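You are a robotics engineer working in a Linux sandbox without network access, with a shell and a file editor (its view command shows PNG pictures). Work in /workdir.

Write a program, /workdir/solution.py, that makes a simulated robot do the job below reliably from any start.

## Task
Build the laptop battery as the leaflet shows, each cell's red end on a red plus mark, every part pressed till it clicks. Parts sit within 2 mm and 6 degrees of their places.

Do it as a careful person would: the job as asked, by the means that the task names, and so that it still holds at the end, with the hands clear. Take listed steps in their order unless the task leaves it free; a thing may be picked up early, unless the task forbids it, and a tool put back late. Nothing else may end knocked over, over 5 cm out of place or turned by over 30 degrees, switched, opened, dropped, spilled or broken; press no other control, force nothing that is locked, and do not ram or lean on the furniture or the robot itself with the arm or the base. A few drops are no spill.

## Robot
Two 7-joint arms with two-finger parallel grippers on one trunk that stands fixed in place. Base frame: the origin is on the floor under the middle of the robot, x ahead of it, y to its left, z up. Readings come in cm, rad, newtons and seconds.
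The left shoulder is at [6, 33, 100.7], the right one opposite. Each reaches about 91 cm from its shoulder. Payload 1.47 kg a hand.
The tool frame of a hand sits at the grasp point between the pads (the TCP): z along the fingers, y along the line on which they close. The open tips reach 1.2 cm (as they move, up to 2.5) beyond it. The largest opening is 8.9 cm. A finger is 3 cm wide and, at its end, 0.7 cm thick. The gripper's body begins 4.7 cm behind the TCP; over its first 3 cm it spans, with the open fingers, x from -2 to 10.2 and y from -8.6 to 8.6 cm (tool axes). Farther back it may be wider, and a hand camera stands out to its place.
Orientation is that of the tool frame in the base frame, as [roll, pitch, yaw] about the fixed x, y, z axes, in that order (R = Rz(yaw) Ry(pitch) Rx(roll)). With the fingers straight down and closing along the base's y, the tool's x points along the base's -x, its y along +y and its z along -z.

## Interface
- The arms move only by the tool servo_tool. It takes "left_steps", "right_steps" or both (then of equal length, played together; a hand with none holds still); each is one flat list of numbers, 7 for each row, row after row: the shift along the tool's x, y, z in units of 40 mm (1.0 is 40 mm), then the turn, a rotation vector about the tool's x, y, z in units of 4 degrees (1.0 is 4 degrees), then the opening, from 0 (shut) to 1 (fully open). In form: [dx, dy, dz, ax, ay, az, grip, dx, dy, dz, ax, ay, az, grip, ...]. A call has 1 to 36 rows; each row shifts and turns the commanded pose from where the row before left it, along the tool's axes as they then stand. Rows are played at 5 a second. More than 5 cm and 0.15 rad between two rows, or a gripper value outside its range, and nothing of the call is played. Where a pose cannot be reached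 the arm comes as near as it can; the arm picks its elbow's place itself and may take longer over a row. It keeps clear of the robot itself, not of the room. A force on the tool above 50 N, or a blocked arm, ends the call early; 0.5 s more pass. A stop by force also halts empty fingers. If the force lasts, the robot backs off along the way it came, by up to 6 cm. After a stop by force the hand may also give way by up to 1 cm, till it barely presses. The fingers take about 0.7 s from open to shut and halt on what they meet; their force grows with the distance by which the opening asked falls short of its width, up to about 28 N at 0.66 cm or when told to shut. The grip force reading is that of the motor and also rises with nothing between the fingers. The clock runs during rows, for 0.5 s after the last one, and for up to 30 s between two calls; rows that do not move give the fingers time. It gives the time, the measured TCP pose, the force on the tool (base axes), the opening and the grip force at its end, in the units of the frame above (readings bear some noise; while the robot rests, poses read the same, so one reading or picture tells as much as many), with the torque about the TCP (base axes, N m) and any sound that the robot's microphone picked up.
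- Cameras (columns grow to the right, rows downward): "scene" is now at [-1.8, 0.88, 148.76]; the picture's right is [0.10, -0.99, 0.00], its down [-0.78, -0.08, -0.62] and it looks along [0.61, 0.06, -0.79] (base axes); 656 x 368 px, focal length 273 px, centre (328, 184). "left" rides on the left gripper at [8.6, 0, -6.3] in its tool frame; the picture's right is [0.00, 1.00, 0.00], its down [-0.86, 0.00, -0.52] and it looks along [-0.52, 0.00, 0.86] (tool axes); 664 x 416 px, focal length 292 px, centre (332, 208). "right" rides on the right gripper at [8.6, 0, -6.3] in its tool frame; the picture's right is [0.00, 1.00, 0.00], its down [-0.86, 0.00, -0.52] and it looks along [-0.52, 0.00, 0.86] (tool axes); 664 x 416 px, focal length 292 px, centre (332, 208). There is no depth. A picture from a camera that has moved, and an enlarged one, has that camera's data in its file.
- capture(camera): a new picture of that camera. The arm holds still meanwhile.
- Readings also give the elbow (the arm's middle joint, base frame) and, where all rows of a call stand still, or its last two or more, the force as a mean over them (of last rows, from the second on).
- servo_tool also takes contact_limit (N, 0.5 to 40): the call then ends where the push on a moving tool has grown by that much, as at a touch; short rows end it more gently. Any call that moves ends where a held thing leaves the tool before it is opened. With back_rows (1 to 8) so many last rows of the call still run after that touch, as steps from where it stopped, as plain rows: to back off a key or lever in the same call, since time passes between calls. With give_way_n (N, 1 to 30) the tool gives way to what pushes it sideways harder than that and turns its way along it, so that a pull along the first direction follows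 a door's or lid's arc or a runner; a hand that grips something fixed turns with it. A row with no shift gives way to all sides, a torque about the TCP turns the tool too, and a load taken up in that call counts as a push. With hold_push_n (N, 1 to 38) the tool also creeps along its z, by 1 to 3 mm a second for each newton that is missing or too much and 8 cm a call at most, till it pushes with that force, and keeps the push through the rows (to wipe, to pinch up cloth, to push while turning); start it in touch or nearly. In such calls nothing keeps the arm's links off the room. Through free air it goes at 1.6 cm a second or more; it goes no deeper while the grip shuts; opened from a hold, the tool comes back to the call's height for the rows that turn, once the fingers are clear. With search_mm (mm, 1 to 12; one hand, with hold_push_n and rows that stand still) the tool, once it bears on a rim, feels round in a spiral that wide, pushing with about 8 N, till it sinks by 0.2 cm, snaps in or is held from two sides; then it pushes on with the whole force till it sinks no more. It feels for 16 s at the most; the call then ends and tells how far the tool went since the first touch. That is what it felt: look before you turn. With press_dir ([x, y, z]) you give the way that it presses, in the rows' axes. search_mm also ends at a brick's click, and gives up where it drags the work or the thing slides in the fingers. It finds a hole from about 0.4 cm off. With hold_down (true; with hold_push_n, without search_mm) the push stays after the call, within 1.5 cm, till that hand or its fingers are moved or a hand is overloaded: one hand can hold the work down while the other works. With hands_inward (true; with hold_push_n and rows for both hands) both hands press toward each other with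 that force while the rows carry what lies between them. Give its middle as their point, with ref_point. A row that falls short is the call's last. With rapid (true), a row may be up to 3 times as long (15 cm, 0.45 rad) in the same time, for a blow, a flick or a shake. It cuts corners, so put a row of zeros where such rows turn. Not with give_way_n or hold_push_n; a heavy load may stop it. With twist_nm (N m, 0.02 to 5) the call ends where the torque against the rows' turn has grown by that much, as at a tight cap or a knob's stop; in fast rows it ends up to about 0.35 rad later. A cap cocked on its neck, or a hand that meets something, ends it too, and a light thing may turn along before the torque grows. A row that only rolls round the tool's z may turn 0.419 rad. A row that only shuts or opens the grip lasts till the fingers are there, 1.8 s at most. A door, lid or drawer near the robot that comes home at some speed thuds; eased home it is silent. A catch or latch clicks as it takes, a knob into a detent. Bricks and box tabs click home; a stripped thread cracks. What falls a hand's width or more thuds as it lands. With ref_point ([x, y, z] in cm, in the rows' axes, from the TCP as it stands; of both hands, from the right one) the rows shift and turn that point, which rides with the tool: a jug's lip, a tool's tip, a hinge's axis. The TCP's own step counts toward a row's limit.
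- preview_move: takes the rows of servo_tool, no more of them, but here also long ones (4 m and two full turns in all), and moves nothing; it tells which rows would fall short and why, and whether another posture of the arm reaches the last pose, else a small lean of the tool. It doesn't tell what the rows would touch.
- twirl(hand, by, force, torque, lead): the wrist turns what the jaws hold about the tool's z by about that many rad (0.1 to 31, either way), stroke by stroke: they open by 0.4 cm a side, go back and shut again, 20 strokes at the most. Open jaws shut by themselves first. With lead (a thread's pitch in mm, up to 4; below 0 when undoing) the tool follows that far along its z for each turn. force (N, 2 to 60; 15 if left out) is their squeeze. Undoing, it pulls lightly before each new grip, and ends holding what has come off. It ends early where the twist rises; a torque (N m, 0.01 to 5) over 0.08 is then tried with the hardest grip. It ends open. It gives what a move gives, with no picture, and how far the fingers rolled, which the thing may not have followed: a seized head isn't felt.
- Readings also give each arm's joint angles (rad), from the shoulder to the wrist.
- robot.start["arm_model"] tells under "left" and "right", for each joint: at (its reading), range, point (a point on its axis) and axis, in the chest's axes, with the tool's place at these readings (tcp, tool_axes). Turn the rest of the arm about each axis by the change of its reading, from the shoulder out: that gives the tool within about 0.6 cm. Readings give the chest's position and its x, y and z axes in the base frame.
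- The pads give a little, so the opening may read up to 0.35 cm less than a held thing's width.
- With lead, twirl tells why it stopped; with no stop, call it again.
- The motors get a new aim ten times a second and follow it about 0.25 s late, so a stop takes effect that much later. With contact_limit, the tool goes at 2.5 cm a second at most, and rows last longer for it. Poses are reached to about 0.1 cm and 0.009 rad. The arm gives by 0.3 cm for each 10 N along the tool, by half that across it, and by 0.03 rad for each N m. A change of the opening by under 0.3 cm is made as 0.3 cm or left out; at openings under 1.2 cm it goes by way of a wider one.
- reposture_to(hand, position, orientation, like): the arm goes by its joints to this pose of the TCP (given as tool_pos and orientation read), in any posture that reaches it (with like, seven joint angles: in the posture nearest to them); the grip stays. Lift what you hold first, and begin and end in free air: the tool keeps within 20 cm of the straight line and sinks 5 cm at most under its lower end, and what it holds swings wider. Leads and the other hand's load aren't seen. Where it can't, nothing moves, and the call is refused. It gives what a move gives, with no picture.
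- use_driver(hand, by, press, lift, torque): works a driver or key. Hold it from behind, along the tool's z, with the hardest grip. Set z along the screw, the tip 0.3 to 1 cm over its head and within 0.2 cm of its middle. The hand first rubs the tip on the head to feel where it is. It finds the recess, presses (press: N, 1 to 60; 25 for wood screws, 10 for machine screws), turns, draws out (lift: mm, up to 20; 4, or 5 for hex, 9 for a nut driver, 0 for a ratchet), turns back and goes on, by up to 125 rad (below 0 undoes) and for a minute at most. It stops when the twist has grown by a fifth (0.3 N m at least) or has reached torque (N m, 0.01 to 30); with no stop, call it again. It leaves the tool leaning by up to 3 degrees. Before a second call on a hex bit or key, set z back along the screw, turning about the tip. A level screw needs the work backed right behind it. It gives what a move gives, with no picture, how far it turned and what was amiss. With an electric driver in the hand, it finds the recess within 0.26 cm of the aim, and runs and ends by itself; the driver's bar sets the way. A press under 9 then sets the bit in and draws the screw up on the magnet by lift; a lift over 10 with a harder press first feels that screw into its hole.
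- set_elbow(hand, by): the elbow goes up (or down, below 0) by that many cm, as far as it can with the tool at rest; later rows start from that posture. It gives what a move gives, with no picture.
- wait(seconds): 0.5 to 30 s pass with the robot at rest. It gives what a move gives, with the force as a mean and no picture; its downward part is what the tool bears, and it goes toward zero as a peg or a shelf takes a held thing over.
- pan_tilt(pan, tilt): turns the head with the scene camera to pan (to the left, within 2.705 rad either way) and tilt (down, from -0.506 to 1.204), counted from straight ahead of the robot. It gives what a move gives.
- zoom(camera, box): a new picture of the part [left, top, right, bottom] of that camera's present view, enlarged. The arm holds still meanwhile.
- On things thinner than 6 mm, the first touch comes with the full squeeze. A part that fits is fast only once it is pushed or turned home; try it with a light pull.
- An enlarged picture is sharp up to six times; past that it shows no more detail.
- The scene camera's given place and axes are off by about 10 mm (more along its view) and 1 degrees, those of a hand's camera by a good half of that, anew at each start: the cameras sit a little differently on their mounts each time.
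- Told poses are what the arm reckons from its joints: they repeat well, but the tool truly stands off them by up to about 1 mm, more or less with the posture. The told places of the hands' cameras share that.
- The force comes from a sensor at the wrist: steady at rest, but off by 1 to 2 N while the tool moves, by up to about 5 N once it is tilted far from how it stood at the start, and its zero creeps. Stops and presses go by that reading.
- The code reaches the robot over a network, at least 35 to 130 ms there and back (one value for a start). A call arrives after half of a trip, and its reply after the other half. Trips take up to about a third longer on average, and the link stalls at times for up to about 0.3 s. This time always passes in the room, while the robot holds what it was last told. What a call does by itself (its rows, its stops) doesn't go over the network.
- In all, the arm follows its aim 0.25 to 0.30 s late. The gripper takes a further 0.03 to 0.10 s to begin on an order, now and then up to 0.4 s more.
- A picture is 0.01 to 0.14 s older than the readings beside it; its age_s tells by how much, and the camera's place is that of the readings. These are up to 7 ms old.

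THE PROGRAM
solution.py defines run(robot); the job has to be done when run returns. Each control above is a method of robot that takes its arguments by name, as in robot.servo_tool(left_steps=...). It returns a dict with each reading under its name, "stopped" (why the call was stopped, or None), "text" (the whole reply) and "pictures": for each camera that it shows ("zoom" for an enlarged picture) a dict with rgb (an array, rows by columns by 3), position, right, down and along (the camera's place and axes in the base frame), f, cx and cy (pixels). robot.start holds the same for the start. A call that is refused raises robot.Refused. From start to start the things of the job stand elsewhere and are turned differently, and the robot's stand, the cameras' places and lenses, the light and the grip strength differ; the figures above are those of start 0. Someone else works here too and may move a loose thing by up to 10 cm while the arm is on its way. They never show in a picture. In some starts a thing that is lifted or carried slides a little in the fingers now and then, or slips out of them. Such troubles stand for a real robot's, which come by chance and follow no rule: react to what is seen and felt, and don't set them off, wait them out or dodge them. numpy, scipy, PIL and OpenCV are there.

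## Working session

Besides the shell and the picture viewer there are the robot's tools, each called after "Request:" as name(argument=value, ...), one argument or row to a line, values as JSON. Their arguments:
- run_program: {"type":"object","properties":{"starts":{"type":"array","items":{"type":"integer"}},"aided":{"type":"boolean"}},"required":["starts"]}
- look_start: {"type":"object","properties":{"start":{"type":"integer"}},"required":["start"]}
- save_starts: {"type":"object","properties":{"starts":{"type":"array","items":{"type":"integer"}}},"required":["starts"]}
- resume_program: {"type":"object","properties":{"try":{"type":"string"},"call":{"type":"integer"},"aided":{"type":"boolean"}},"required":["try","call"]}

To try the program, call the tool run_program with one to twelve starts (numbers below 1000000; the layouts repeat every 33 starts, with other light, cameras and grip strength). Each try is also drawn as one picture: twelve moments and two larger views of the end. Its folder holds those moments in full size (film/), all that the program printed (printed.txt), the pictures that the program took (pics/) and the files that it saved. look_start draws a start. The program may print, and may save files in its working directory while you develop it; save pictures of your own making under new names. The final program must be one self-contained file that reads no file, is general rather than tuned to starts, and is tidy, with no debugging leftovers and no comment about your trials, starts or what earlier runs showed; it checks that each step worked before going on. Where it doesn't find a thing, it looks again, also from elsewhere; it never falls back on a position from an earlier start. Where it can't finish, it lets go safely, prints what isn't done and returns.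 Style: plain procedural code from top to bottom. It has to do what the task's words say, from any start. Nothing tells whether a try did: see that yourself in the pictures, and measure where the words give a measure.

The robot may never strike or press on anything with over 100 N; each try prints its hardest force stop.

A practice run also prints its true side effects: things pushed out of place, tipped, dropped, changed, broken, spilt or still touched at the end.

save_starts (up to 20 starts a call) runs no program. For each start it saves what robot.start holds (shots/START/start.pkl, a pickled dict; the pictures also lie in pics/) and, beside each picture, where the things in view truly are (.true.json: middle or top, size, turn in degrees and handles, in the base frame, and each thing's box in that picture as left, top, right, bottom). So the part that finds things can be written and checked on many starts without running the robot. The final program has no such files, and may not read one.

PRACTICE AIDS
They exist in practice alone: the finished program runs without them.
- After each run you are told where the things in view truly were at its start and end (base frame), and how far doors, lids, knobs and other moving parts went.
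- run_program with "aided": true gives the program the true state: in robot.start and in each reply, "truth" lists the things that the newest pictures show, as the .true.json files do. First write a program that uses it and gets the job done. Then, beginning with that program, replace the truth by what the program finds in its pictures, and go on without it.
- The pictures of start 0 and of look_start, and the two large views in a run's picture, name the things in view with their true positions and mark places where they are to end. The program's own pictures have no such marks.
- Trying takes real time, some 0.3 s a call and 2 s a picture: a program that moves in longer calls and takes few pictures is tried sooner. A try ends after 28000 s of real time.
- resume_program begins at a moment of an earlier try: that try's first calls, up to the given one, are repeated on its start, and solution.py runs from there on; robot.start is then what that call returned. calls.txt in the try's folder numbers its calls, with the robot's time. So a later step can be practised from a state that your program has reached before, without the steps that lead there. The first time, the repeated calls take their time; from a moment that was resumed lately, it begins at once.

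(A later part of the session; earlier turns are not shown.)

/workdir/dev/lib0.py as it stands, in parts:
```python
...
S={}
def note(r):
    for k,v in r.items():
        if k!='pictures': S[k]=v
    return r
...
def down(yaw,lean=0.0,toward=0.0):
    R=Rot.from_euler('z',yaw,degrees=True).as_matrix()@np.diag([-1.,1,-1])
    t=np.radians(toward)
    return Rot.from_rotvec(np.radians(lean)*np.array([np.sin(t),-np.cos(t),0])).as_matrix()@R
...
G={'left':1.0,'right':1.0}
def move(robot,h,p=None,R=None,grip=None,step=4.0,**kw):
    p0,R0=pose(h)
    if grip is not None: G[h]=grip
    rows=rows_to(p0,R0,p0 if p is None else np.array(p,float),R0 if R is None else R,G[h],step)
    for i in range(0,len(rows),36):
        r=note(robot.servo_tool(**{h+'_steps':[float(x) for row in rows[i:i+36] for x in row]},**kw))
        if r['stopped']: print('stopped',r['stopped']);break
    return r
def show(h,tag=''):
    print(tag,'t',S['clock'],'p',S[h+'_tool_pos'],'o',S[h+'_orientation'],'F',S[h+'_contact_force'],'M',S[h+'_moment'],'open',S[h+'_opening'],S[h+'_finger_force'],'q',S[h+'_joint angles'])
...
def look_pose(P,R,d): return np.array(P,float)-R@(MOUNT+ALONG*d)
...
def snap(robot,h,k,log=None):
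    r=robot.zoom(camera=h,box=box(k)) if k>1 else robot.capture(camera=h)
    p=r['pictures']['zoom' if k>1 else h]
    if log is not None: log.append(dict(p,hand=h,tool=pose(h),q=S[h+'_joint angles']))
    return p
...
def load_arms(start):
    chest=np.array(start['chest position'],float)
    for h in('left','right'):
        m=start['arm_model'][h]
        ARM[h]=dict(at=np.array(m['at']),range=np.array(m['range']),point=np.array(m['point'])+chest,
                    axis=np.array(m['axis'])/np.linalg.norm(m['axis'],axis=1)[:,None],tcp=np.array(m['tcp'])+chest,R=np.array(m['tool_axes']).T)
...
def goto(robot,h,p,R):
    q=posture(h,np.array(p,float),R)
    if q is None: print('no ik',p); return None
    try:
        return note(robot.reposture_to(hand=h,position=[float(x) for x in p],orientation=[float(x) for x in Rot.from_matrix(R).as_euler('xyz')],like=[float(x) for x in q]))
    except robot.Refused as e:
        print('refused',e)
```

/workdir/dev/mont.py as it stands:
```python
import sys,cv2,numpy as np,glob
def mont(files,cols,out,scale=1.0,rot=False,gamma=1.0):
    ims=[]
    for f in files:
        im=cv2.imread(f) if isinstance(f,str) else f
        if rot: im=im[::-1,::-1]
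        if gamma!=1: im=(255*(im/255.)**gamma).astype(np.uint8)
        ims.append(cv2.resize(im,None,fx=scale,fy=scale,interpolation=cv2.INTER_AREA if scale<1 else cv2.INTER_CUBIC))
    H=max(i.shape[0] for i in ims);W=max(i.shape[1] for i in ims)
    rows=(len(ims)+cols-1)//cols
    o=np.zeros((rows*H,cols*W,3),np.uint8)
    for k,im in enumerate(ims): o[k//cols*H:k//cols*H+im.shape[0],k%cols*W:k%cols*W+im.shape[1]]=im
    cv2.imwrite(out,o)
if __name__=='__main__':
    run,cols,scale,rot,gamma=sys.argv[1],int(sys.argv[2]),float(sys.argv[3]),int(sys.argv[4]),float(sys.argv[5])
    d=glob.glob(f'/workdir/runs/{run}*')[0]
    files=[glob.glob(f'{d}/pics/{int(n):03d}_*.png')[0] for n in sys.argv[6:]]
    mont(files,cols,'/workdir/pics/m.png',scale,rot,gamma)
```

```bash
cd /workdir; grep -E "^\(|^g |no ik|refus" runs/005_start0/printed.txt | cut -c1-200; python3 - <<'EOF'
import pickle,sys
sys.path.insert(0,'dev')
from mont import mont
l=pickle.load(open('runs/005_start0/log.pkl','rb'));print(len(l))
mont([p['rgb'][:,:,::-1].copy() for p in l[-4:]],2,'pics/m.png',1,False,0.6)
for p in l[-4:]: print({k:v for k,v in p.items() if k in('position','right','down','along','f','cx','cy')})
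EOF
```

```text
(0, 0, array([56.6,  2. , 90.9])) t 2.8 p [56.63, 2.01, 91.04] o [3.14, 0.0, -3.14] F [0.1, -0.4, 0.3] M [0.05, 0.01, 0.0] open 8.88 0.1 q [0.562, 0.463, -0.014, 1.585, 0.005, 1.094, -2.594]
(0, 12, array([60.1,  2. , 91.6])) t 5.1 p [60.04, 2.02, 91.62] o [3.141, -0.21, -3.14] F [0.0, 0.0, 0.3] M [0.0, 0.0, 0.01] open 8.88 0.1 q [0.473, 0.773, 0.017, 1.042, 0.086, 1.511, -2.667]
(60, 10, array([56.3, -2.2, 90.3])) t 7.5 p [56.31, -2.16, 90.3] o [-2.99, 0.087, -2.086] F [-0.2, -0.2, 0.3] M [0.03, -0.03, 0.0] open 8.88 0.1 q [0.63, 0.438, 0.012, 1.684, -0.141, 0.883, -1.367]
(90, 10, array([58.7, -2.9, 90.7])) t 8.9 p [58.78, -2.92, 90.69] o [-2.969, -0.004, -1.566] F [-0.1, 0.2, 0.0] M [-0.05, -0.04, -0.01] open 8.88 0.0 q [0.616, 0.517, 0.014, 1.553, -0.131, 0.934, -0.8
(120, 15, array([59.7, -2.2, 91. ])) t 10.5 p [59.7, -2.17, 91.04] o [-2.913, -0.133, -1.062] F [0.3, 0.3, 0.2] M [-0.05, 0.04, -0.02] open 8.88 0.1 q [0.613, 0.478, 0.01, 1.632, -0.213, 0.826, -0.297
(180, 10, array([63.5,  2. , 91.5])) t 12.4 p [63.52, 2.04, 91.55] o [3.141, -0.175, 0.002] F [-0.1, 0.0, 0.1] M [-0.01, -0.03, 0.0] open 8.88 0.1 q [0.518, 0.555, 0.0, 1.471, -0.105, 0.965, 0.574]
(180, 31, array([57.5,  2. , 89.2])) t 14.0 p [57.33, 2.01, 89.15] o [-3.14, -0.539, -0.001] F [0.1, 0.4, 0.6] M [-0.05, 0.05, -0.03] open 8.88 0.1 q [0.578, 0.295, 0.007, 2.047, -0.735, 0.442, 1.199]
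(180, 31, array([57.5,  2. , 99.2])) t 15.2 p [57.45, 2.03, 99.17] o [-3.141, -0.543, -0.002] F [-0.1, -0.2, 0.0] M [0.02, -0.02, 0.02] open 8.88 0.1 q [0.541, 0.147, 0.075, 1.96, -0.534, 0.646, 0.981
(225, 0, array([64.9,  5.4, 90.9])) t 16.9 p [64.96, 5.45, 90.88] o [-3.14, 0.003, 0.784] F [0.1, 0.0, 0.1] M [0.0, 0.02, 0.0] open 8.88 0.0 q [0.436, 0.691, 0.002, 1.227, 0.002, 1.227, 1.22]
(270, 0, array([61.5,  6.9, 90.9])) t 18.7 p [61.52, 6.85, 90.95] o [3.14, 0.004, 1.569] F [0.4, 0.2, -0.1] M [-0.03, 0.05, 0.0] open 8.88 0.0 q [0.447, 0.534, -0.009, 1.48, 0.007, 1.126, 2.004]
(270, 0, array([61.5,  3.8, 85.8])) t 19.8 p [61.55, 3.8, 85.89] o [3.14, 0.002, 1.569] F [-0.3, 0.1, 0.5] M [0.0, -0.06, 0.0] open 8.88 0.1 q [0.487, 0.635, -0.003, 1.464, 0.003, 1.04, 2.051]
(0, 0, array([56.6,  2. , 90.9])) t 29.3 p [56.62, 2.08, 90.89] o [-3.14, 0.002, 3.14] F [0.2, -0.4, 0.0] M [0.06, 0.02, 0.0] open 8.88 0.1 q [0.611, 0.543, -0.003, 1.466, 0.0, 1.131, -2.532]
(0, 12, array([60.1,  2. , 91.6])) t 31.0 p [60.01, 2.04, 91.63] o [3.138, -0.208, -3.14] F [0.1, -0.6, 0.1] M [0.1, -0.01, -0.01] open 8.88 0.1 q [0.517, 0.894, 0.037, 0.838, 0.082, 1.587, -2.606]
(60, 10, array([56.3,  6.2, 90.3])) t 33.3 p [56.37, 6.22, 90.3] o [2.988, 0.087, 2.087] F [0.0, -0.5, 0.1] M [0.06, 0.0, 0.01] open 8.88 0.0 q [0.674, 0.525, 0.026, 1.55, -0.155, 0.935, -1.314]
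(90, 10, array([58.7,  6.9, 90.7])) t 34.8 p [58.69, 6.88, 90.75] o [2.971, 0.002, 1.567] F [-0.4, -0.3, 0.0] M [0.03, -0.05, 0.0] open 8.88 0.0 q [0.667, 0.607, 0.019, 1.405, -0.143, 1.004, -0.817]
(120, 15, array([59.7,  6.2, 91. ])) t 36.4 p [59.73, 6.24, 91.02] o [2.911, -0.129, 1.063] F [-0.2, 0.0, 0.2] M [-0.01, -0.01, 0.0] open 8.88 0.0 q [0.674, 0.567, 0.003, 1.491, -0.215, 0.89, -0.251]
(180, 10, array([63.5,  2. , 91.5])) t 38.2 p [63.56, 1.99, 91.55] o [3.141, -0.173, -0.003] F [-0.1, -0.2, 0.1] M [0.03, 0.0, 0.0] open 8.88 0.0 q [0.574, 0.641, -0.002, 1.33, -0.108, 1.028, 0.627]
(180, 31, array([57.5,  2. , 89.2])) t 39.8 p [57.45, 1.89, 89.19] o [3.141, -0.543, 0.002] F [0.5, -0.2, 0.1] M [-0.02, 0.07, 0.0] open 8.88 0.0 q [0.663, 0.361, -0.016, 1.948, -0.709, 0.49, 1.223]
(180, 31, array([57.5,  2. , 99.2])) t 41.0 p [57.51, 1.99, 99.19] o [-3.14, -0.545, -0.005] F [0.2, 0.1, 0.0] M [-0.02, 0.04, -0.01] open 8.88 0.0 q [0.634, 0.227, 0.049, 1.848, -0.548, 0.703, 1.042]
(225, 0, array([64.9, -1.4, 90.9])) t 42.7 p [64.94, -1.41, 90.94] o [3.142, 0.004, -0.791] F [0.1, -0.1, 0.3] M [0.02, 0.0, 0.0] open 8.88 0.1 q [0.468, 0.777, 0.04, 1.084, -0.026, 1.285, 1.293]
(270, 0, array([61.5, -2.9, 90.9])) t 44.5 p [61.47, -2.87, 90.88] o [-3.142, 0.0, -1.569] F [-0.2, -0.3, 0.1] M [0.06, -0.02, 0.0] open 8.88 0.0 q [0.506, 0.604, -0.012, 1.368, 0.007, 1.169, 2.063]
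(270, 0, array([61.5,  0.2, 85.8])) t 46.4 p [61.52, 0.16, 85.92] o [-3.142, 0.0, -1.571] F [0.1, 0.0, 0.0] M [0.0, 0.01, -0.01] open 8.88 0.0 q [0.545, 0.71, -0.009, 1.34, 0.005, 1.091, 2.107]
g 1.0 t 58.1 p [46.95, -7.99, 76.04] o [-3.14, -0.002, 1.567] F [-0.8, -0.4, 2.1] M [-0.01, -0.1, -0.01] open 8.88 0.7 q [0.536, 0.387, 0.012, 2.204, -0.005, 0.55, -1.018]
g 0.75 t 65.1 p [47.01, -7.97, 76.76] o [-3.14, 0.0, 1.576] F [-0.8, -0.5, 1.3] M [0.06, -0.03, -0.01] open 6.67 0.1 q [0.529, 0.37, 0.017, 2.201, -0.01, 0.572, -1.021]
g 0.5 t 71.4 p [46.97, -7.96, 77.18] o [-3.14, 0.0, 1.567] F [-0.6, -0.4, 0.8] M [0.04, -0.04, 0.0] open 4.48 0.2 q [0.527, 0.36, 0.021, 2.203, -0.012, 0.581, -1.011]
g 0.35 t 77.7 p [47.01, -8.03, 77.3] o [-3.14, 0.0, 1.576] F [0.1, -0.6, 0.8] M [0.06, 0.04, -0.01] open 3.08 0.2 q [0.522, 0.356, 0.024, 2.203, -0.014, 0.585, -1.019]
g 0.25 t 83.9 p [47.01, -8.0, 77.34] o [-3.14, 0.0, 1.568] F [-0.4, -0.5, 0.9] M [0.05, -0.01, -0.01] open 2.16 0.1 q [0.52, 0.356, 0.026, 2.203, -0.016, 0.585, -1.011]
g 0.18 t 90.1 p [47.0, -8.03, 77.34] o [-3.139, 0.0, 1.576] F [-0.1, -0.2, 0.5] M [0.01, 0.02, 0.0] open 1.57 0.0 q [0.515, 0.354, 0.031, 2.204, -0.019, 0.585, -1.016]
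g 0.0 t 96.3 p [46.96, -7.97, 77.25] o [-3.14, 0.0, 1.567] F [-0.1, -0.3, 0.6] M [0.03, 0.02, 0.0] open 0.0 22.9 q [0.515, 0.358, 0.033, 2.203, -0.019, 0.583, -1.005]
26
{'position': array([50.02, 22.04, 89.86]), 'right': array([ 1.e+00, -9.e-04, -1.e-04]), 'down': array([1.0e-04, 1.6e-03, 1.0e+00]), 'along': array([-9.0e-04, -1.0e+00,  1.6e-03]), 'f': 1167.3, 'cx': 332.0, 'cy': 208.0}
{'position': array([50.02, 22.04, 89.89]), 'right': array([ 1.0e+00, -8.0e-04,  1.9e-03]), 'down': array([-0.0019,  0.0019,  1.    ]), 'along': array([-8.0e-04, -1.0e+00,  1.9e-03]), 'f': 1167.3, 'cx': 332.0, 'cy': 208.0}
{'position': array([50.02, 22.04, 89.89]), 'right': array([ 1.0e+00, -8.0e-04,  1.9e-03]), 'down': array([-0.0019,  0.0019,  1.    ]), 'along': array([-8.0e-04, -1.0e+00,  1.9e-03]), 'f': 1167.3, 'cx': 332.0, 'cy': 208.0}
{'position': array([50.02, 22.04, 89.89]), 'right': array([ 1.0e+00, -8.0e-04,  1.9e-03]), 'down': array([-0.0019,  0.0019,  1.    ]), 'along': array([-8.0e-04, -1.0e+00,  1.9e-03]), 'f': 1167.3, 'cx': 332.0, 'cy': 208.0}
```

View /workdir/pics/m.png

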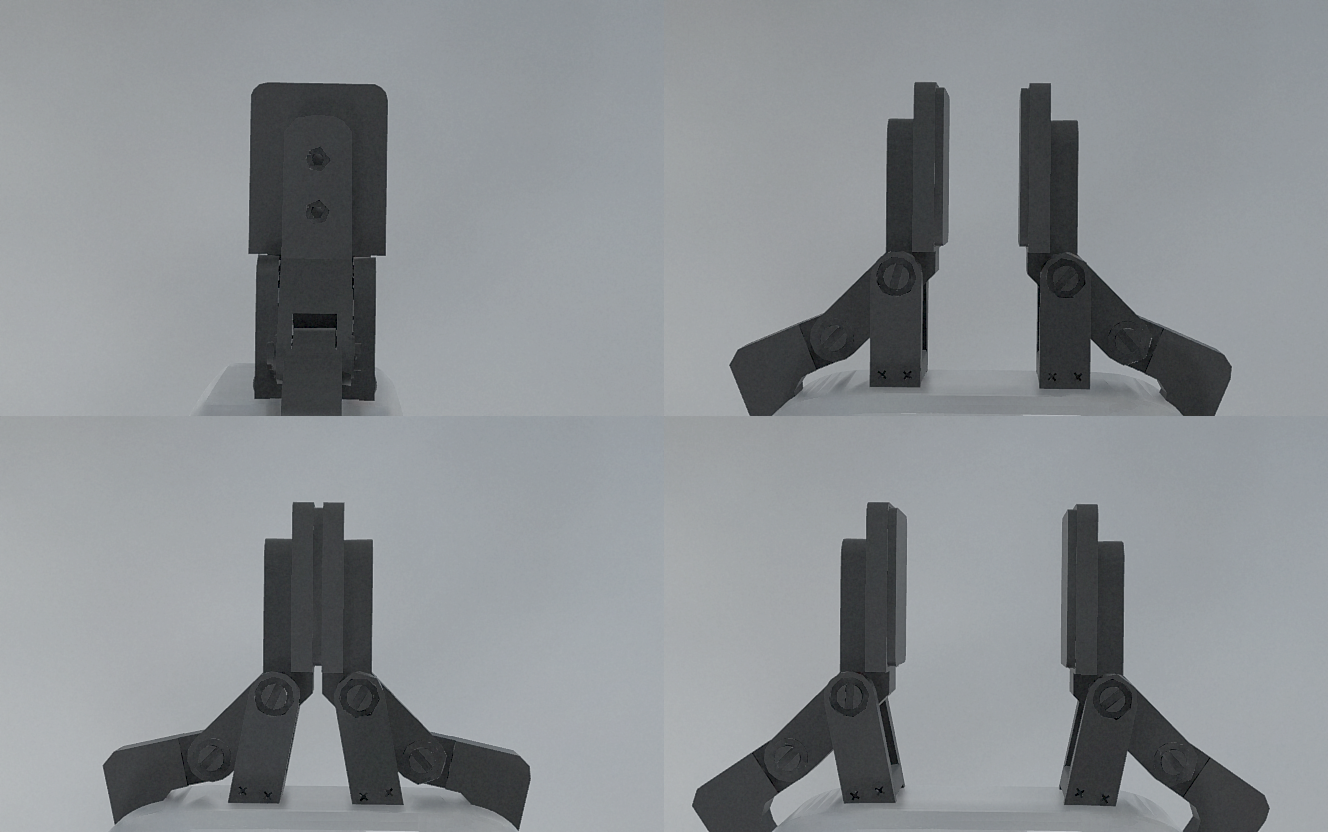

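```bash
cd /workdir; cat > dev/cal1.py <<'EOF'
import pickle,numpy as np,cv2
from scipy.spatial.transform import Rotation as Rot
from scipy.optimize import least_squares
log=pickle.load(open('runs/005_start0/log.pkl','rb'))
def crosses(rgb):
    f=rgb.astype(np.float32)+4
    red=((f[...,0]>1.7*f[...,1])&(f[...,0]>1.7*f[...,2])&(f[...,0]>50)).astype(np.uint8)
    cs,hi=cv2.findContours(red,cv2.RETR_CCOMP,cv2.CHAIN_APPROX_NONE)
    out=[]
    for c,hh in zip(cs,hi[0]):
        if hh[3]>=0 and cv2.contourArea(c)>15:
            m=np.zeros(red.shape,np.uint8);cv2.drawContours(m,[c],-1,1,-1);m=cv2.dilate(m,np.ones((3,3)))
            g=f[...,1];lo=np.percentile(g[m>0],10);w=np.clip(g-lo,0,None)*m
            yy,xx=np.indices(g.shape)
            out.append([(w*xx).sum()/w.sum()+.5,(w*yy).sum()/w.sum()+.5])
    return np.array(out)
def cam(p,x):
    R=np.stack([p['right'],p['down'],p['along']],1)
    return p['position']+R@x[:3],R@Rot.from_rotvec(x[3:6]).as_matrix()
def proj(p,x,P):
    c,R=cam(p,x);d=(np.atleast_2d(P)-c)@R
    return d[:,:2]/d[:,2:]*p['f']+[p['cx'],p['cy']]
P0=np.array([[61.5+a,2+b,75.0] for a in(-2.1,2.1) for b in(-9.3,-2.4,4.5)])
if __name__=='__main__':
  for nm,sel in (('l',range(0,11)),('r',range(11,22))):
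    obs=[]
    for i in sel:
        p=log[i];c=crosses(p['rgb']);u=proj(p,np.zeros(6),P0)
        for cc in c:
            j=np.argmin(np.linalg.norm(u-cc,axis=1))
            if np.linalg.norm(u[j]-cc)<30: obs.append((i,j,cc))
    def res(x):
        P=P0+x[6:].reshape(6,3)
        return np.concatenate([proj(log[i],x,P[j])[0]-cc for i,j,cc in obs]+[x[:3]*.1,x[3:6]*3])
    r=least_squares(res,np.zeros(24),loss='soft_l1')
    print(len(obs),r.x[:3],np.degrees(r.x[3:6]));print(np.round(P0+r.x[6:].reshape(6,3)-[61.5,2,0],3))
    e=r.fun[:-6].reshape(-1,2)
    for i in sel:
        k=[n for n,o in enumerate(obs) if o[0]==i]
        if k: print(i,len(k),np.round(e[k].mean(0),2),np.round(e[k].std(0),2),log[i]['f'])
    np.save(f'dev/x{nm}0.npy',r.x[:6])
EOF
python3 dev/cal1.py; python3 - <<'EOF'
import pickle,sys
sys.path.insert(0,'dev')
from mont import mont
l=pickle.load(open('runs/005_start0/log.pkl','rb'));print(len(l))
mont([l[i]['rgb'][:,:,::-1].copy() for i in (2,3,6,7,9,17)],3,'pics/m.png',0.8,False,0.8)
EOF
```

```text
51 [0.50783975 0.12850662 1.39701451] [-0.48258627 -0.25224752 -0.34413131]
[[-2.019 -9.231 74.922]
 [-1.965 -2.344 74.92 ]
 [-1.911  4.546 74.925]
 [ 2.161 -9.266 74.925]
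 [ 2.217 -2.38  74.93 ]
 [ 2.269  4.511 74.935]]
0 6 [ 0.02 -0.09] [0.05 0.11] 437.6
1 6 [ 0.06 -0.25] [0.05 0.07] 437.6
2 3 [-0.31 -0.16] [0.1  0.02] 350.1
3 2 [-0.26 -0.26] [0.05 0.  ] 291.8
4 4 [-0.01  0.12] [0.04 0.05] 350.1
5 2 [-0.1   0.25] [0.04 0.03] 437.6
6 6 [-0.46 -0.02] [0.05 0.07] 408.5
7 6 [0.23 0.11] [0.1  0.07] 583.6
8 4 [-0.1   0.02] [0.07 0.12] 350.1
9 6 [0.01 0.1 ] [0.04 0.06] 291.8
10 6 [0.53 0.18] [0.13 0.04] 291.8
54 [0.19794077 0.33094591 0.16232116] [-0.026343    0.56847989  0.27624464]
[[-2.043 -9.238 75.1  ]
 [-2.018 -2.362 75.105]
 [-1.995  4.506 75.101]
 [ 2.126 -9.255 75.099]
 [ 2.149 -2.377 75.124]
 [ 2.172  4.492 75.122]]
11 6 [-0.02 -0.03] [0.11 0.07] 437.6
12 6 [0.12 0.18] [0.06 0.08] 437.6
13 6 [-0.35 -0.14] [0.09 0.08] 350.1
14 6 [-0.01 -0.19] [0.08 0.05] 291.8
15 6 [-0.15  0.11] [0.05 0.05] 350.1
16 6 [0.03 0.02] [0.14 0.08] 437.6
17 6 [ 0.24 -0.3 ] [0.1  0.09] 408.5
18 6 [0.04 0.07] [0.04 0.07] 583.6
19 2 [0.03 0.1 ] [0.03 0.02] 350.1
20 2 [-0.18  0.28] [0.06 0.08] 291.8
21 2 [-0.02  0.21] [0.08 0.03] 291.8
26
```

View /workdir/pics/m.png

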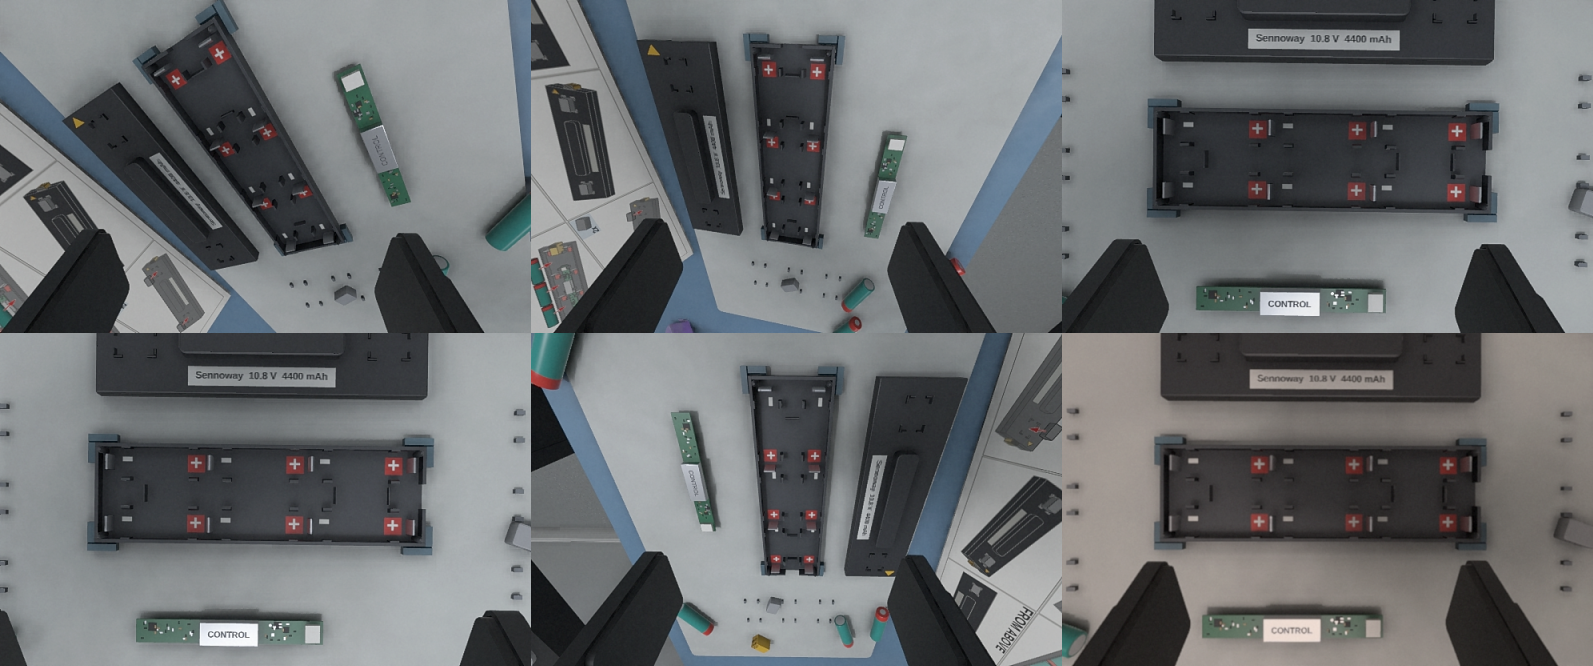

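```bash
cd /workdir; cat dev/lib0.py > solution.py; cat >> solution.py <<'EOF'
def run(robot):
    note(robot.start); load_arms(robot.start)
    log=[]
    h='right'
    goto(robot,'left',[38,33,100],down(180))
    R=down(180,31.2,0)
    for P in ([61.5,-6,75],[61.5,2,75],[61.5,10,75],[52,4,76],[71.7,-4.5,76],[71.7,8,76]):
        if P[0]>70: R=down(180,40,0)
        goto(robot,h,look_pose(P,R,24),R); show(h); snap(robot,h,4.5 if P[0]>55 else 3.2,log)
    R=down(0,32,0)
    for P in ([61.5,-6,75],[61.5,2,75],[61.5,10,75],[52,4,76],[71.7,-4.5,76],[71.7,8,76]):
        goto(robot,h,look_pose(P,R,30),R); show(h); snap(robot,h,6 if P[0]>55 else 4,log)
    pickle.dump(log,open('log.pkl','wb'))
EOF
```

```text
(no output)
```

Request:
run_program(
  starts=[0],
)

```text
start 0: the program ran to its end; ended at 25 s after 25 calls; force stops 0; side effects: none; picture: runs/006_start0/film.png
truly, at the start (base frame, cm): control board middle [52.0, 4.0, 75.9], turned -90.0 degrees; yellow contact block middle [56.2, -26.8, 75.6], turned 136.0 degrees; battery cell middle [51.9, 22.2, 75.7], turned 70.0 degrees; battery cell middle [74.9, -20.5, 75.7], turned 92.0 degrees; battery cell middle [52.1, 32.3, 75.7], turned -114.0 degrees; battery cell middle [46.7, -19.8, 75.7], turned -59.0 degrees; battery cell middle [43.8, 15.2, 75.7], turned -130.0 degrees; battery cell middle [69.8, -22.6, 75.7], turned -72.0 degrees; battery lid middle [71.7, 2.0, 75.9], turned -90.0 degrees; grey battery foot middle [61.7, 23.3, 75.3], turned 30.0 degrees; grey battery foot middle [58.7, -16.6, 75.3], turned 72.0 degrees
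truly, at the end (base frame, cm): control board middle [52.0, 4.0, 75.9], turned -90.0 degrees; yellow contact block middle [56.2, -26.8, 75.6], turned 136.0 degrees; battery cell middle [51.9, 22.2, 75.7], turned 70.0 degrees; battery cell middle [74.9, -20.5, 75.7], turned 92.0 degrees; battery cell middle [52.1, 32.3, 75.7], turned -114.0 degrees; battery cell middle [46.7, -19.8, 75.7], turned -59.0 degrees; battery cell middle [43.8, 15.2, 75.7], turned -130.0 degrees; battery cell middle [69.8, -22.6, 75.7], turned -72.0 degrees; battery lid middle [71.7, 2.0, 75.9], turned -90.0 degrees; grey battery foot middle [61.7, 23.3, 75.3], turned 30.0 degrees; grey battery foot middle [58.7, -16.6, 75.3], turned 72.0 degrees; battery shell middle [61.5, 2.0, 75.6], turned -90.0 degrees; battery work board middle [59.5, 2.0, 74.7], turned -90.0 degrees; battery leaflet middle [89.4, 1.0, 87.3], turned -84.0 degrees
 t 6.5 p [57.41, -5.97, 89.16] o [3.14, -0.539, -0.002] F [0.1, 0.4, -0.1] M [-0.07, 0.01, -0.01] open 8.88 0.0 q [0.517, 0.234, -0.007, 2.138, -0.742, 0.38, 1.154]
 t 7.6 p [57.48, 1.97, 89.12] o [-3.142, -0.543, -0.003] F [0.1, 0.7, 0.0] M [-0.07, 0.01, -0.03] open 8.88 0.1 q [0.621, 0.365, 0.033, 1.939, -0.737, 0.504, 1.248]
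 t 8.8 p [57.47, 9.92, 89.13] o [-3.141, -0.545, -0.005] F [-0.4, -0.2, -0.2] M [0.01, -0.07, 0.01] open 8.88 0.2 q [0.773, 0.524, -0.002, 1.691, -0.665, 0.628, 1.265]
 t 10.4 p [47.84, 3.95, 90.19] o [-3.138, -0.546, -0.004] F [0.0, 0.0, 0.0] M [-0.01, 0.01, 0.01] open 8.88 0.1 q [0.826, 0.182, -0.019, 2.145, -0.782, 0.557, 1.433]
 t 11.7 p [65.48, -4.44, 89.37] o [-3.141, -0.695, 0.002] F [0.0, -0.2, 0.0] M [0.01, 0.03, 0.04] open 8.88 0.0 q [0.469, 0.435, -0.01, 1.887, -1.023, 0.333, 1.363]
 t 13.0 p [65.62, 7.84, 89.42] o [-3.14, -0.698, -0.002] F [0.3, -0.8, -0.4] M [0.03, -0.01, 0.07] open 8.88 0.1 q [0.679, 0.642, -0.016, 1.555, -0.871, 0.534, 1.346]
 t 17.2 p [45.29, -6.0, 87.75] o [3.14, 0.557, 3.14] F [0.3, 0.1, -0.4] M [-0.03, 0.02, -0.01] open 8.88 0.1 q [0.564, -0.019, 0.079, 2.477, -0.984, 0.386, -1.627]
 t 18.4 p [45.37, 2.03, 87.78] o [3.14, 0.555, 3.138] F [-0.3, -0.1, -0.4] M [0.0, -0.06, 0.01] open 8.88 0.0 q [0.77, 0.141, 0.037, 2.265, -0.913, 0.508, -1.569]
 t 19.6 p [45.35, 10.02, 87.72] o [3.14, 0.555, 3.138] F [0.3, 0.0, -0.2] M [-0.01, 0.03, 0.0] open 8.88 0.0 q [0.895, 0.318, 0.038, 2.019, -0.836, 0.623, -1.559]
 t 20.9 p [35.83, 4.03, 88.75] o [3.136, 0.559, 3.14] F [0.2, -0.3, -0.1] M [0.01, 0.04, 0.03] open 8.88 0.0 q [0.941, 0.002, 0.089, 2.388, -0.874, 0.628, -1.419]
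 t 23.1 p [55.49, -4.44, 88.73] o [-3.136, 0.553, -3.14] F [-0.1, -0.3, -0.3] M [0.03, -0.02, 0.02] open 8.88 0.1 q [0.543, 0.22, 0.014, 2.164, -0.827, 0.394, -1.871]
 t 24.4 p [55.6, 8.05, 88.8] o [-3.14, 0.558, -3.142] F [0.1, 0.1, -0.1] M [-0.02, 0.01, 0.0] open 8.88 0.0 q [0.773, 0.445, -0.007, 1.824, -0.735, 0.579, -1.806]
```

```bash
cd /workdir; cat > dev/ortho.py <<'EOF'
import pickle,sys,numpy as np,cv2
sys.path.insert(0,'/workdir/dev')
from scipy.spatial.transform import Rotation as Rot
def cam(p,x):
    R=np.stack([p['right'],p['down'],p['along']],1)
    return p['position']+R@x[:3],R@Rot.from_rotvec(x[3:6]).as_matrix()
def proj(p,x,P):
    c,R=cam(p,x);d=(P-c)@R
    return d[...,:2]/d[...,2:]*p['f']+[p['cx'],p['cy']]
def ortho(p,x,c,z,hw,hh,s=70,org=(61.5,2),gamma=0.6):
    ys=c[1]+hw-(np.arange(int(2*hw*s))+.5)/s; xs=c[0]+hh-(np.arange(int(2*hh*s))+.5)/s
    Y,X=np.meshgrid(ys,xs);uv=proj(p,x,np.stack([X,Y,np.full_like(X,z)],-1)).astype(np.float32)-.5
    im=cv2.remap(p['rgb'],uv[...,0],uv[...,1],cv2.INTER_CUBIC)[:,:,::-1]
    im=(255*(im/255.)**gamma).astype(np.uint8).copy()
    for k in range(-30,30):
        u=int((c[1]+hw-(org[1]+k))*s);v=int((c[0]+hh-(org[0]+k))*s)
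        if 0<=u<im.shape[1]: cv2.line(im,(u,0),(u,im.shape[0]),(0,255,255),1) if 0 else None; cv2.putText(im,str(k),(u+2,12),0,.4,(0,0,255),1); im[::5,u]=(0,255,255)
        if 0<=v<im.shape[0]: cv2.putText(im,str(k),(2,v-2),0,.4,(0,0,255),1); im[v,::5]=(0,255,255)
    return im
EOF
python3 - <<'EOF'
import sys;sys.path.insert(0,'/workdir/dev')
from ortho import *
from mont import mont
l=pickle.load(open('/workdir/runs/006_start0/log.pkl','rb'));x=np.load('/workdir/dev/xr0.npy')
ims=[ortho(l[i],x,c,75.1,6,3.8,55,(61.56,2.01)) for i,c in((2,(61.5,10)),(1,(61.5,2)),(0,(61.5,-6)),(8,(61.5,10)),(7,(61.5,2)),(6,(61.5,-6)))]
mont(ims,3,'/workdir/pics/m.png')
for i in (0,1,2,6,7,8): print(cam(l[i],x)[0])
EOF
```

```text
[61.15839652 -6.14757358 98.83857177]
[61.0691321   1.89243887 98.84705685]
[61.14883717  9.80300274 98.82697055]
[34.92461744 -5.80240767 88.77180988]
[34.92481632  2.27744435 88.79169855]
[34.9149795  10.28751054 88.77144606]
```

View /workdir/pics/m.png

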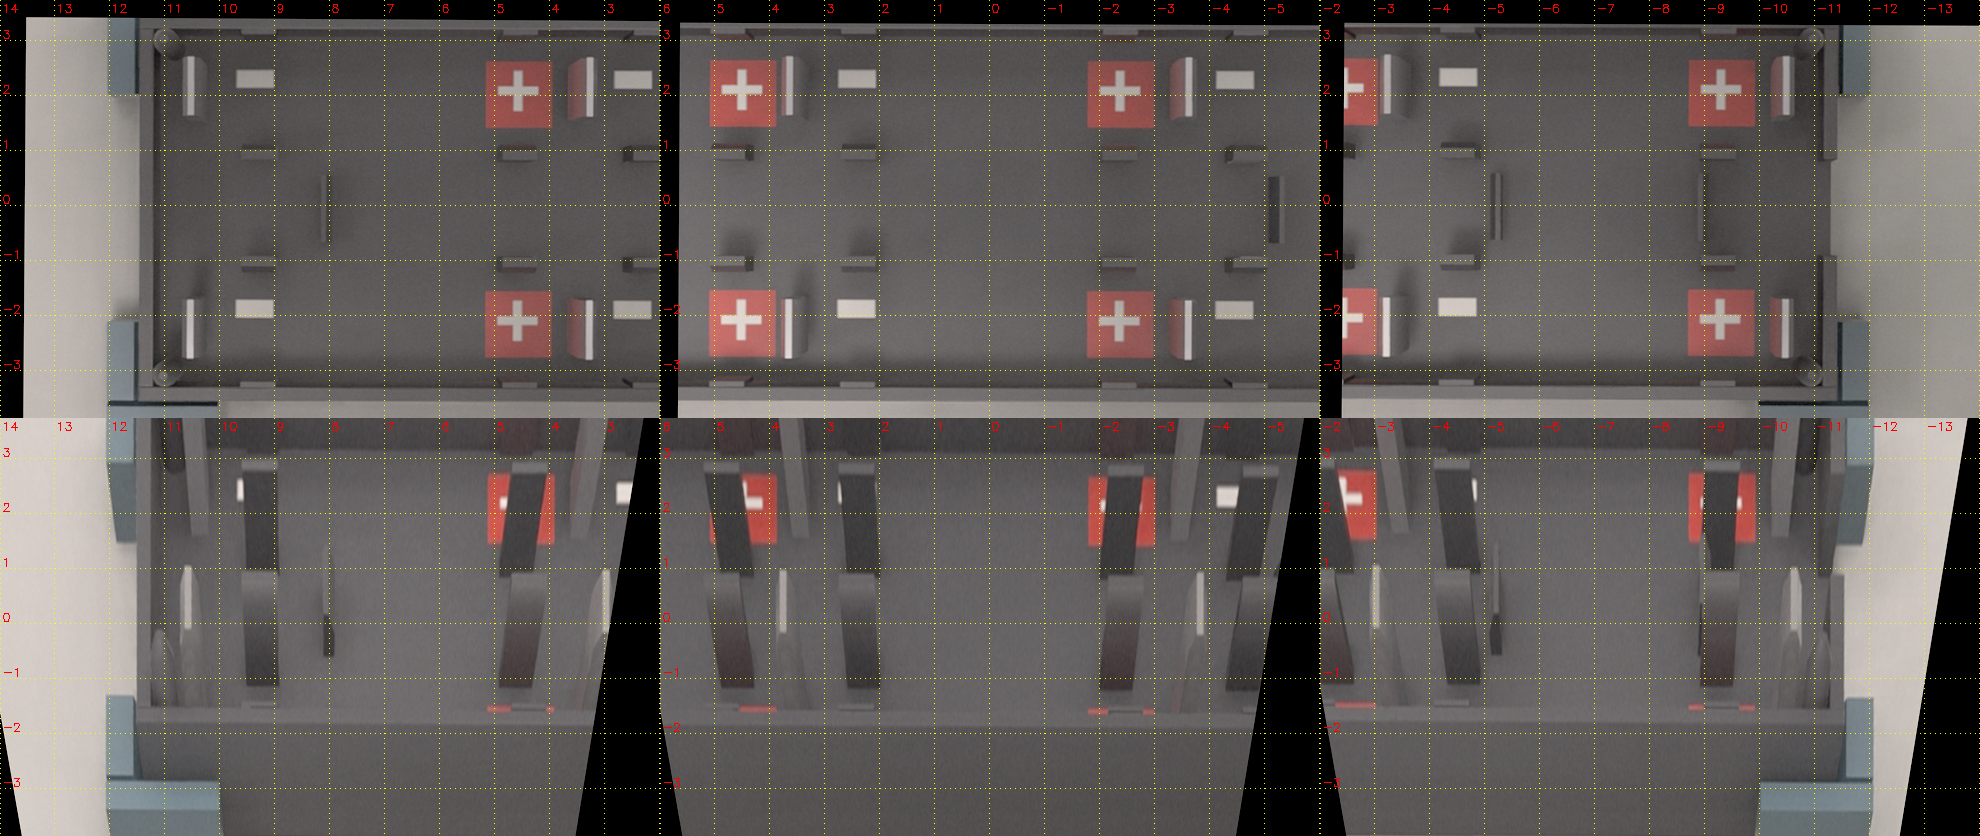

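```bash
cd /workdir; python3 - <<'EOF'
import sys;sys.path.insert(0,'/workdir/dev')
from ortho import *
from mont import mont
l=pickle.load(open('/workdir/runs/006_start0/log.pkl','rb'));x=np.load('/workdir/dev/xr0.npy')
L=(71.76,2.01)
ims=[ortho(l[5],x,(71.7,8),76.3,6.5,3.8,50,L,0.5),ortho(l[4],x,(71.7,-4),76.3,6.5,3.8,50,L,0.5),ortho(l[3],x,(52,4),75.8,7,2,46,(52.06,4.01),.8)]
ims+=[l[i]['rgb'][::-1,::-1,::-1].copy() for i in (11,10,9)]
ims[3:5]=[(255*(i/255.)**.6).astype(np.uint8) for i in ims[3:5]]
mont(ims,3,'/workdir/pics/m.png')
for i in (3,4,5,9,10,11): print(cam(l[i],x)[0])
EOF
```

```text
[51.56929839  3.73288218 99.87617722]
[67.76765773 -4.77836659 99.51946892]
[67.62816439  7.9015491  99.54882943]
[25.43439489  4.22740747 89.76228011]
[45.07534899 -4.19109003 89.78972032]
[45.0740189   8.3285059  89.77177267]
```

View /workdir/pics/m.png

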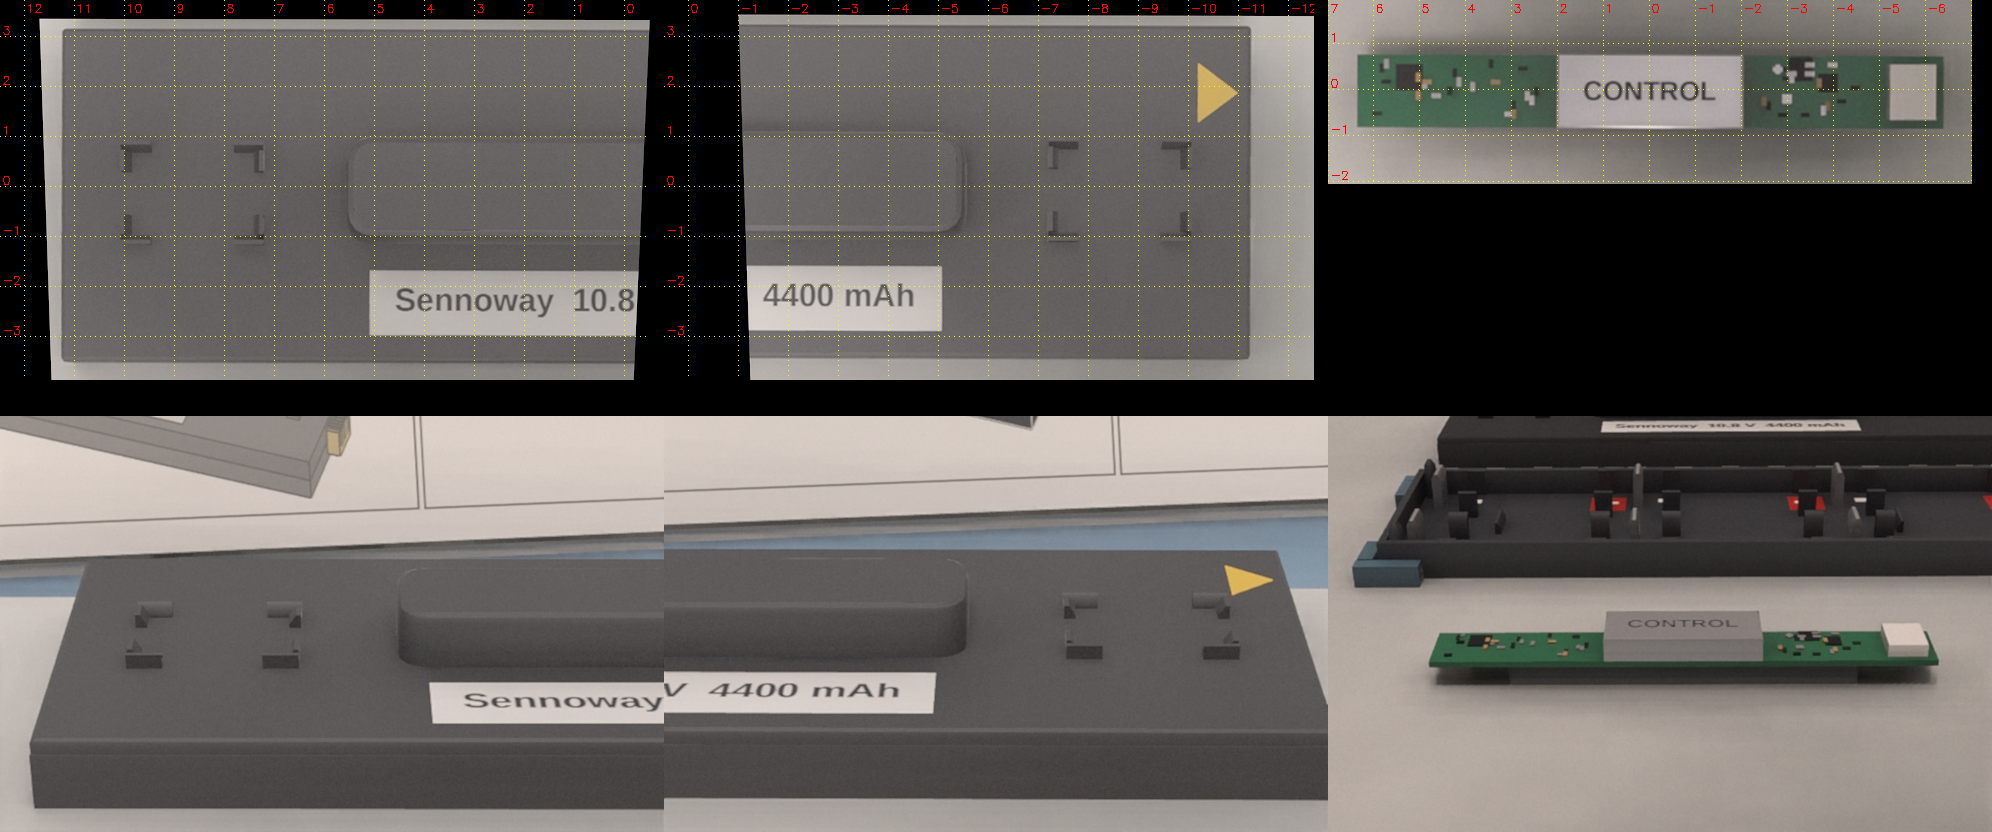

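```bash
cd /workdir; cat >> dev/kin.py <<'EOF'
def extra(r):
    keys=('clock','left_','right_','chest','head','left joints','right joints')
    t=[l for l in r['text'].split('\n') if not l.startswith(keys)]
    if t: print('     TEXT',t)
def sh(h,tag,r=None):
    print(tag,'t',S['clock'],'p',S[h+'_tool_pos'],'o',S[h+'_orientation'],'F',S[h+'_contact_force'],'M',S[h+'_moment'],'op',S[h+'_opening'],S[h+'_finger_force'])
    if r: extra(r)
def still(robot,h,n,grip=None,**kw):
    if grip is not None: G[h]=grip
    return note(robot.servo_tool(**{h+'_steps':[0,0,0,0,0,0,G[h]]*n},**kw))
def tr(robot,h,name):
    r=robot.capture(camera=h)
    print('    truth',[(t['centre'],t['yaw'],t['tilt'],t['foot_top_z']) for t in r['truth'] if name in t['name']])
def pick(robot,h,c,yaw,tipz,w):
    R=down(yaw)
    still(robot,h,1,(w+1.6)/8.88)
    goto(robot,h,[c[0],c[1],85],R); sh(h,'above')
    move(robot,h,[c[0],c[1],tipz+2.54],R,step=2); sh(h,'down')
    move(robot,h,[c[0],c[1],tipz+2.54],R,step=2); sh(h,'down2')
    r=still(robot,h,1,0); sh(h,'grip',r)
    r=move(robot,h,[c[0],c[1],85],R,step=2); sh(h,'lift',r)
def place(robot,h,c,yaw,tipz,lim=6):
    R=down(yaw)
    r=goto(robot,h,[c[0],c[1],84],R); sh(h,'over',r)
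    move(robot,h,[c[0],c[1],tipz+2.54+1.6],R,step=2); sh(h,'near')
    move(robot,h,[c[0],c[1],tipz+2.54+1.6],R,step=2); sh(h,'near2')
    r=move(robot,h,[c[0],c[1],tipz+2.54-0.5],R,step=0.15,contact_limit=lim); sh(h,'touch',r)
EOF
cat dev/base0.py dev/kin.py > dev/lib0.py; cat dev/lib0.py > solution.py; cat >> solution.py <<'EOF'
def run(robot):
    note(robot.start); load_arms(robot.start)
    h='right'
    goto(robot,'left',[38,33,100],down(180))
    pick(robot,h,[52,4-1.4],90,75.65,1.6); tr(robot,h,'control')
    place(robot,h,[61.5,2],90,75.15,4); tr(robot,h,'control')
    for f in (6,10,15,20):
        r=still(robot,h,4,hold_push_n=f); sh(h,f'push {f}',r)
    tr(robot,h,'control')
    r=still(robot,h,2,2.2/8.88); sh(h,'open',r)
    move(robot,h,[61.5,2,86]); tr(robot,h,'control')
    # block
    pick(robot,h,[56.2,-26.8],136,75.9,1.6); tr(robot,h,'block')
    place(robot,h,[61.5,2-10.5],-90,76.1,4); tr(robot,h,'block')
    for f in (6,10,15,20):
        r=still(robot,h,4,hold_push_n=f); sh(h,f'push {f}',r)
    r=still(robot,h,2,2.2/8.88); sh(h,'open',r)
    move(robot,h,[61.5,-8.5,86]); tr(robot,h,'block')
    # cell
    pick(robot,h,[46.7,-19.8],-59,75.4,1.8); tr(robot,h,'cell')
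    place(robot,h,[63.59,2-6.93],-90,75.7,4); tr(robot,h,'cell')
    r=still(robot,h,2,2.3/8.88); sh(h,'open',r); tr(robot,h,'cell')
    move(robot,h,[63.59,2-6.93,81]); still(robot,h,1,0)
    r=move(robot,h,[63.59,2-6.93,78],step=0.15,contact_limit=3); sh(h,'touch',r)
    for f in (6,10,15,20,25):
        r=still(robot,h,4,hold_push_n=f); sh(h,f'push {f}',r)
    move(robot,h,[63.59,2-6.93,86]); tr(robot,h,'cell')
EOF
```

```text
(no output)
```

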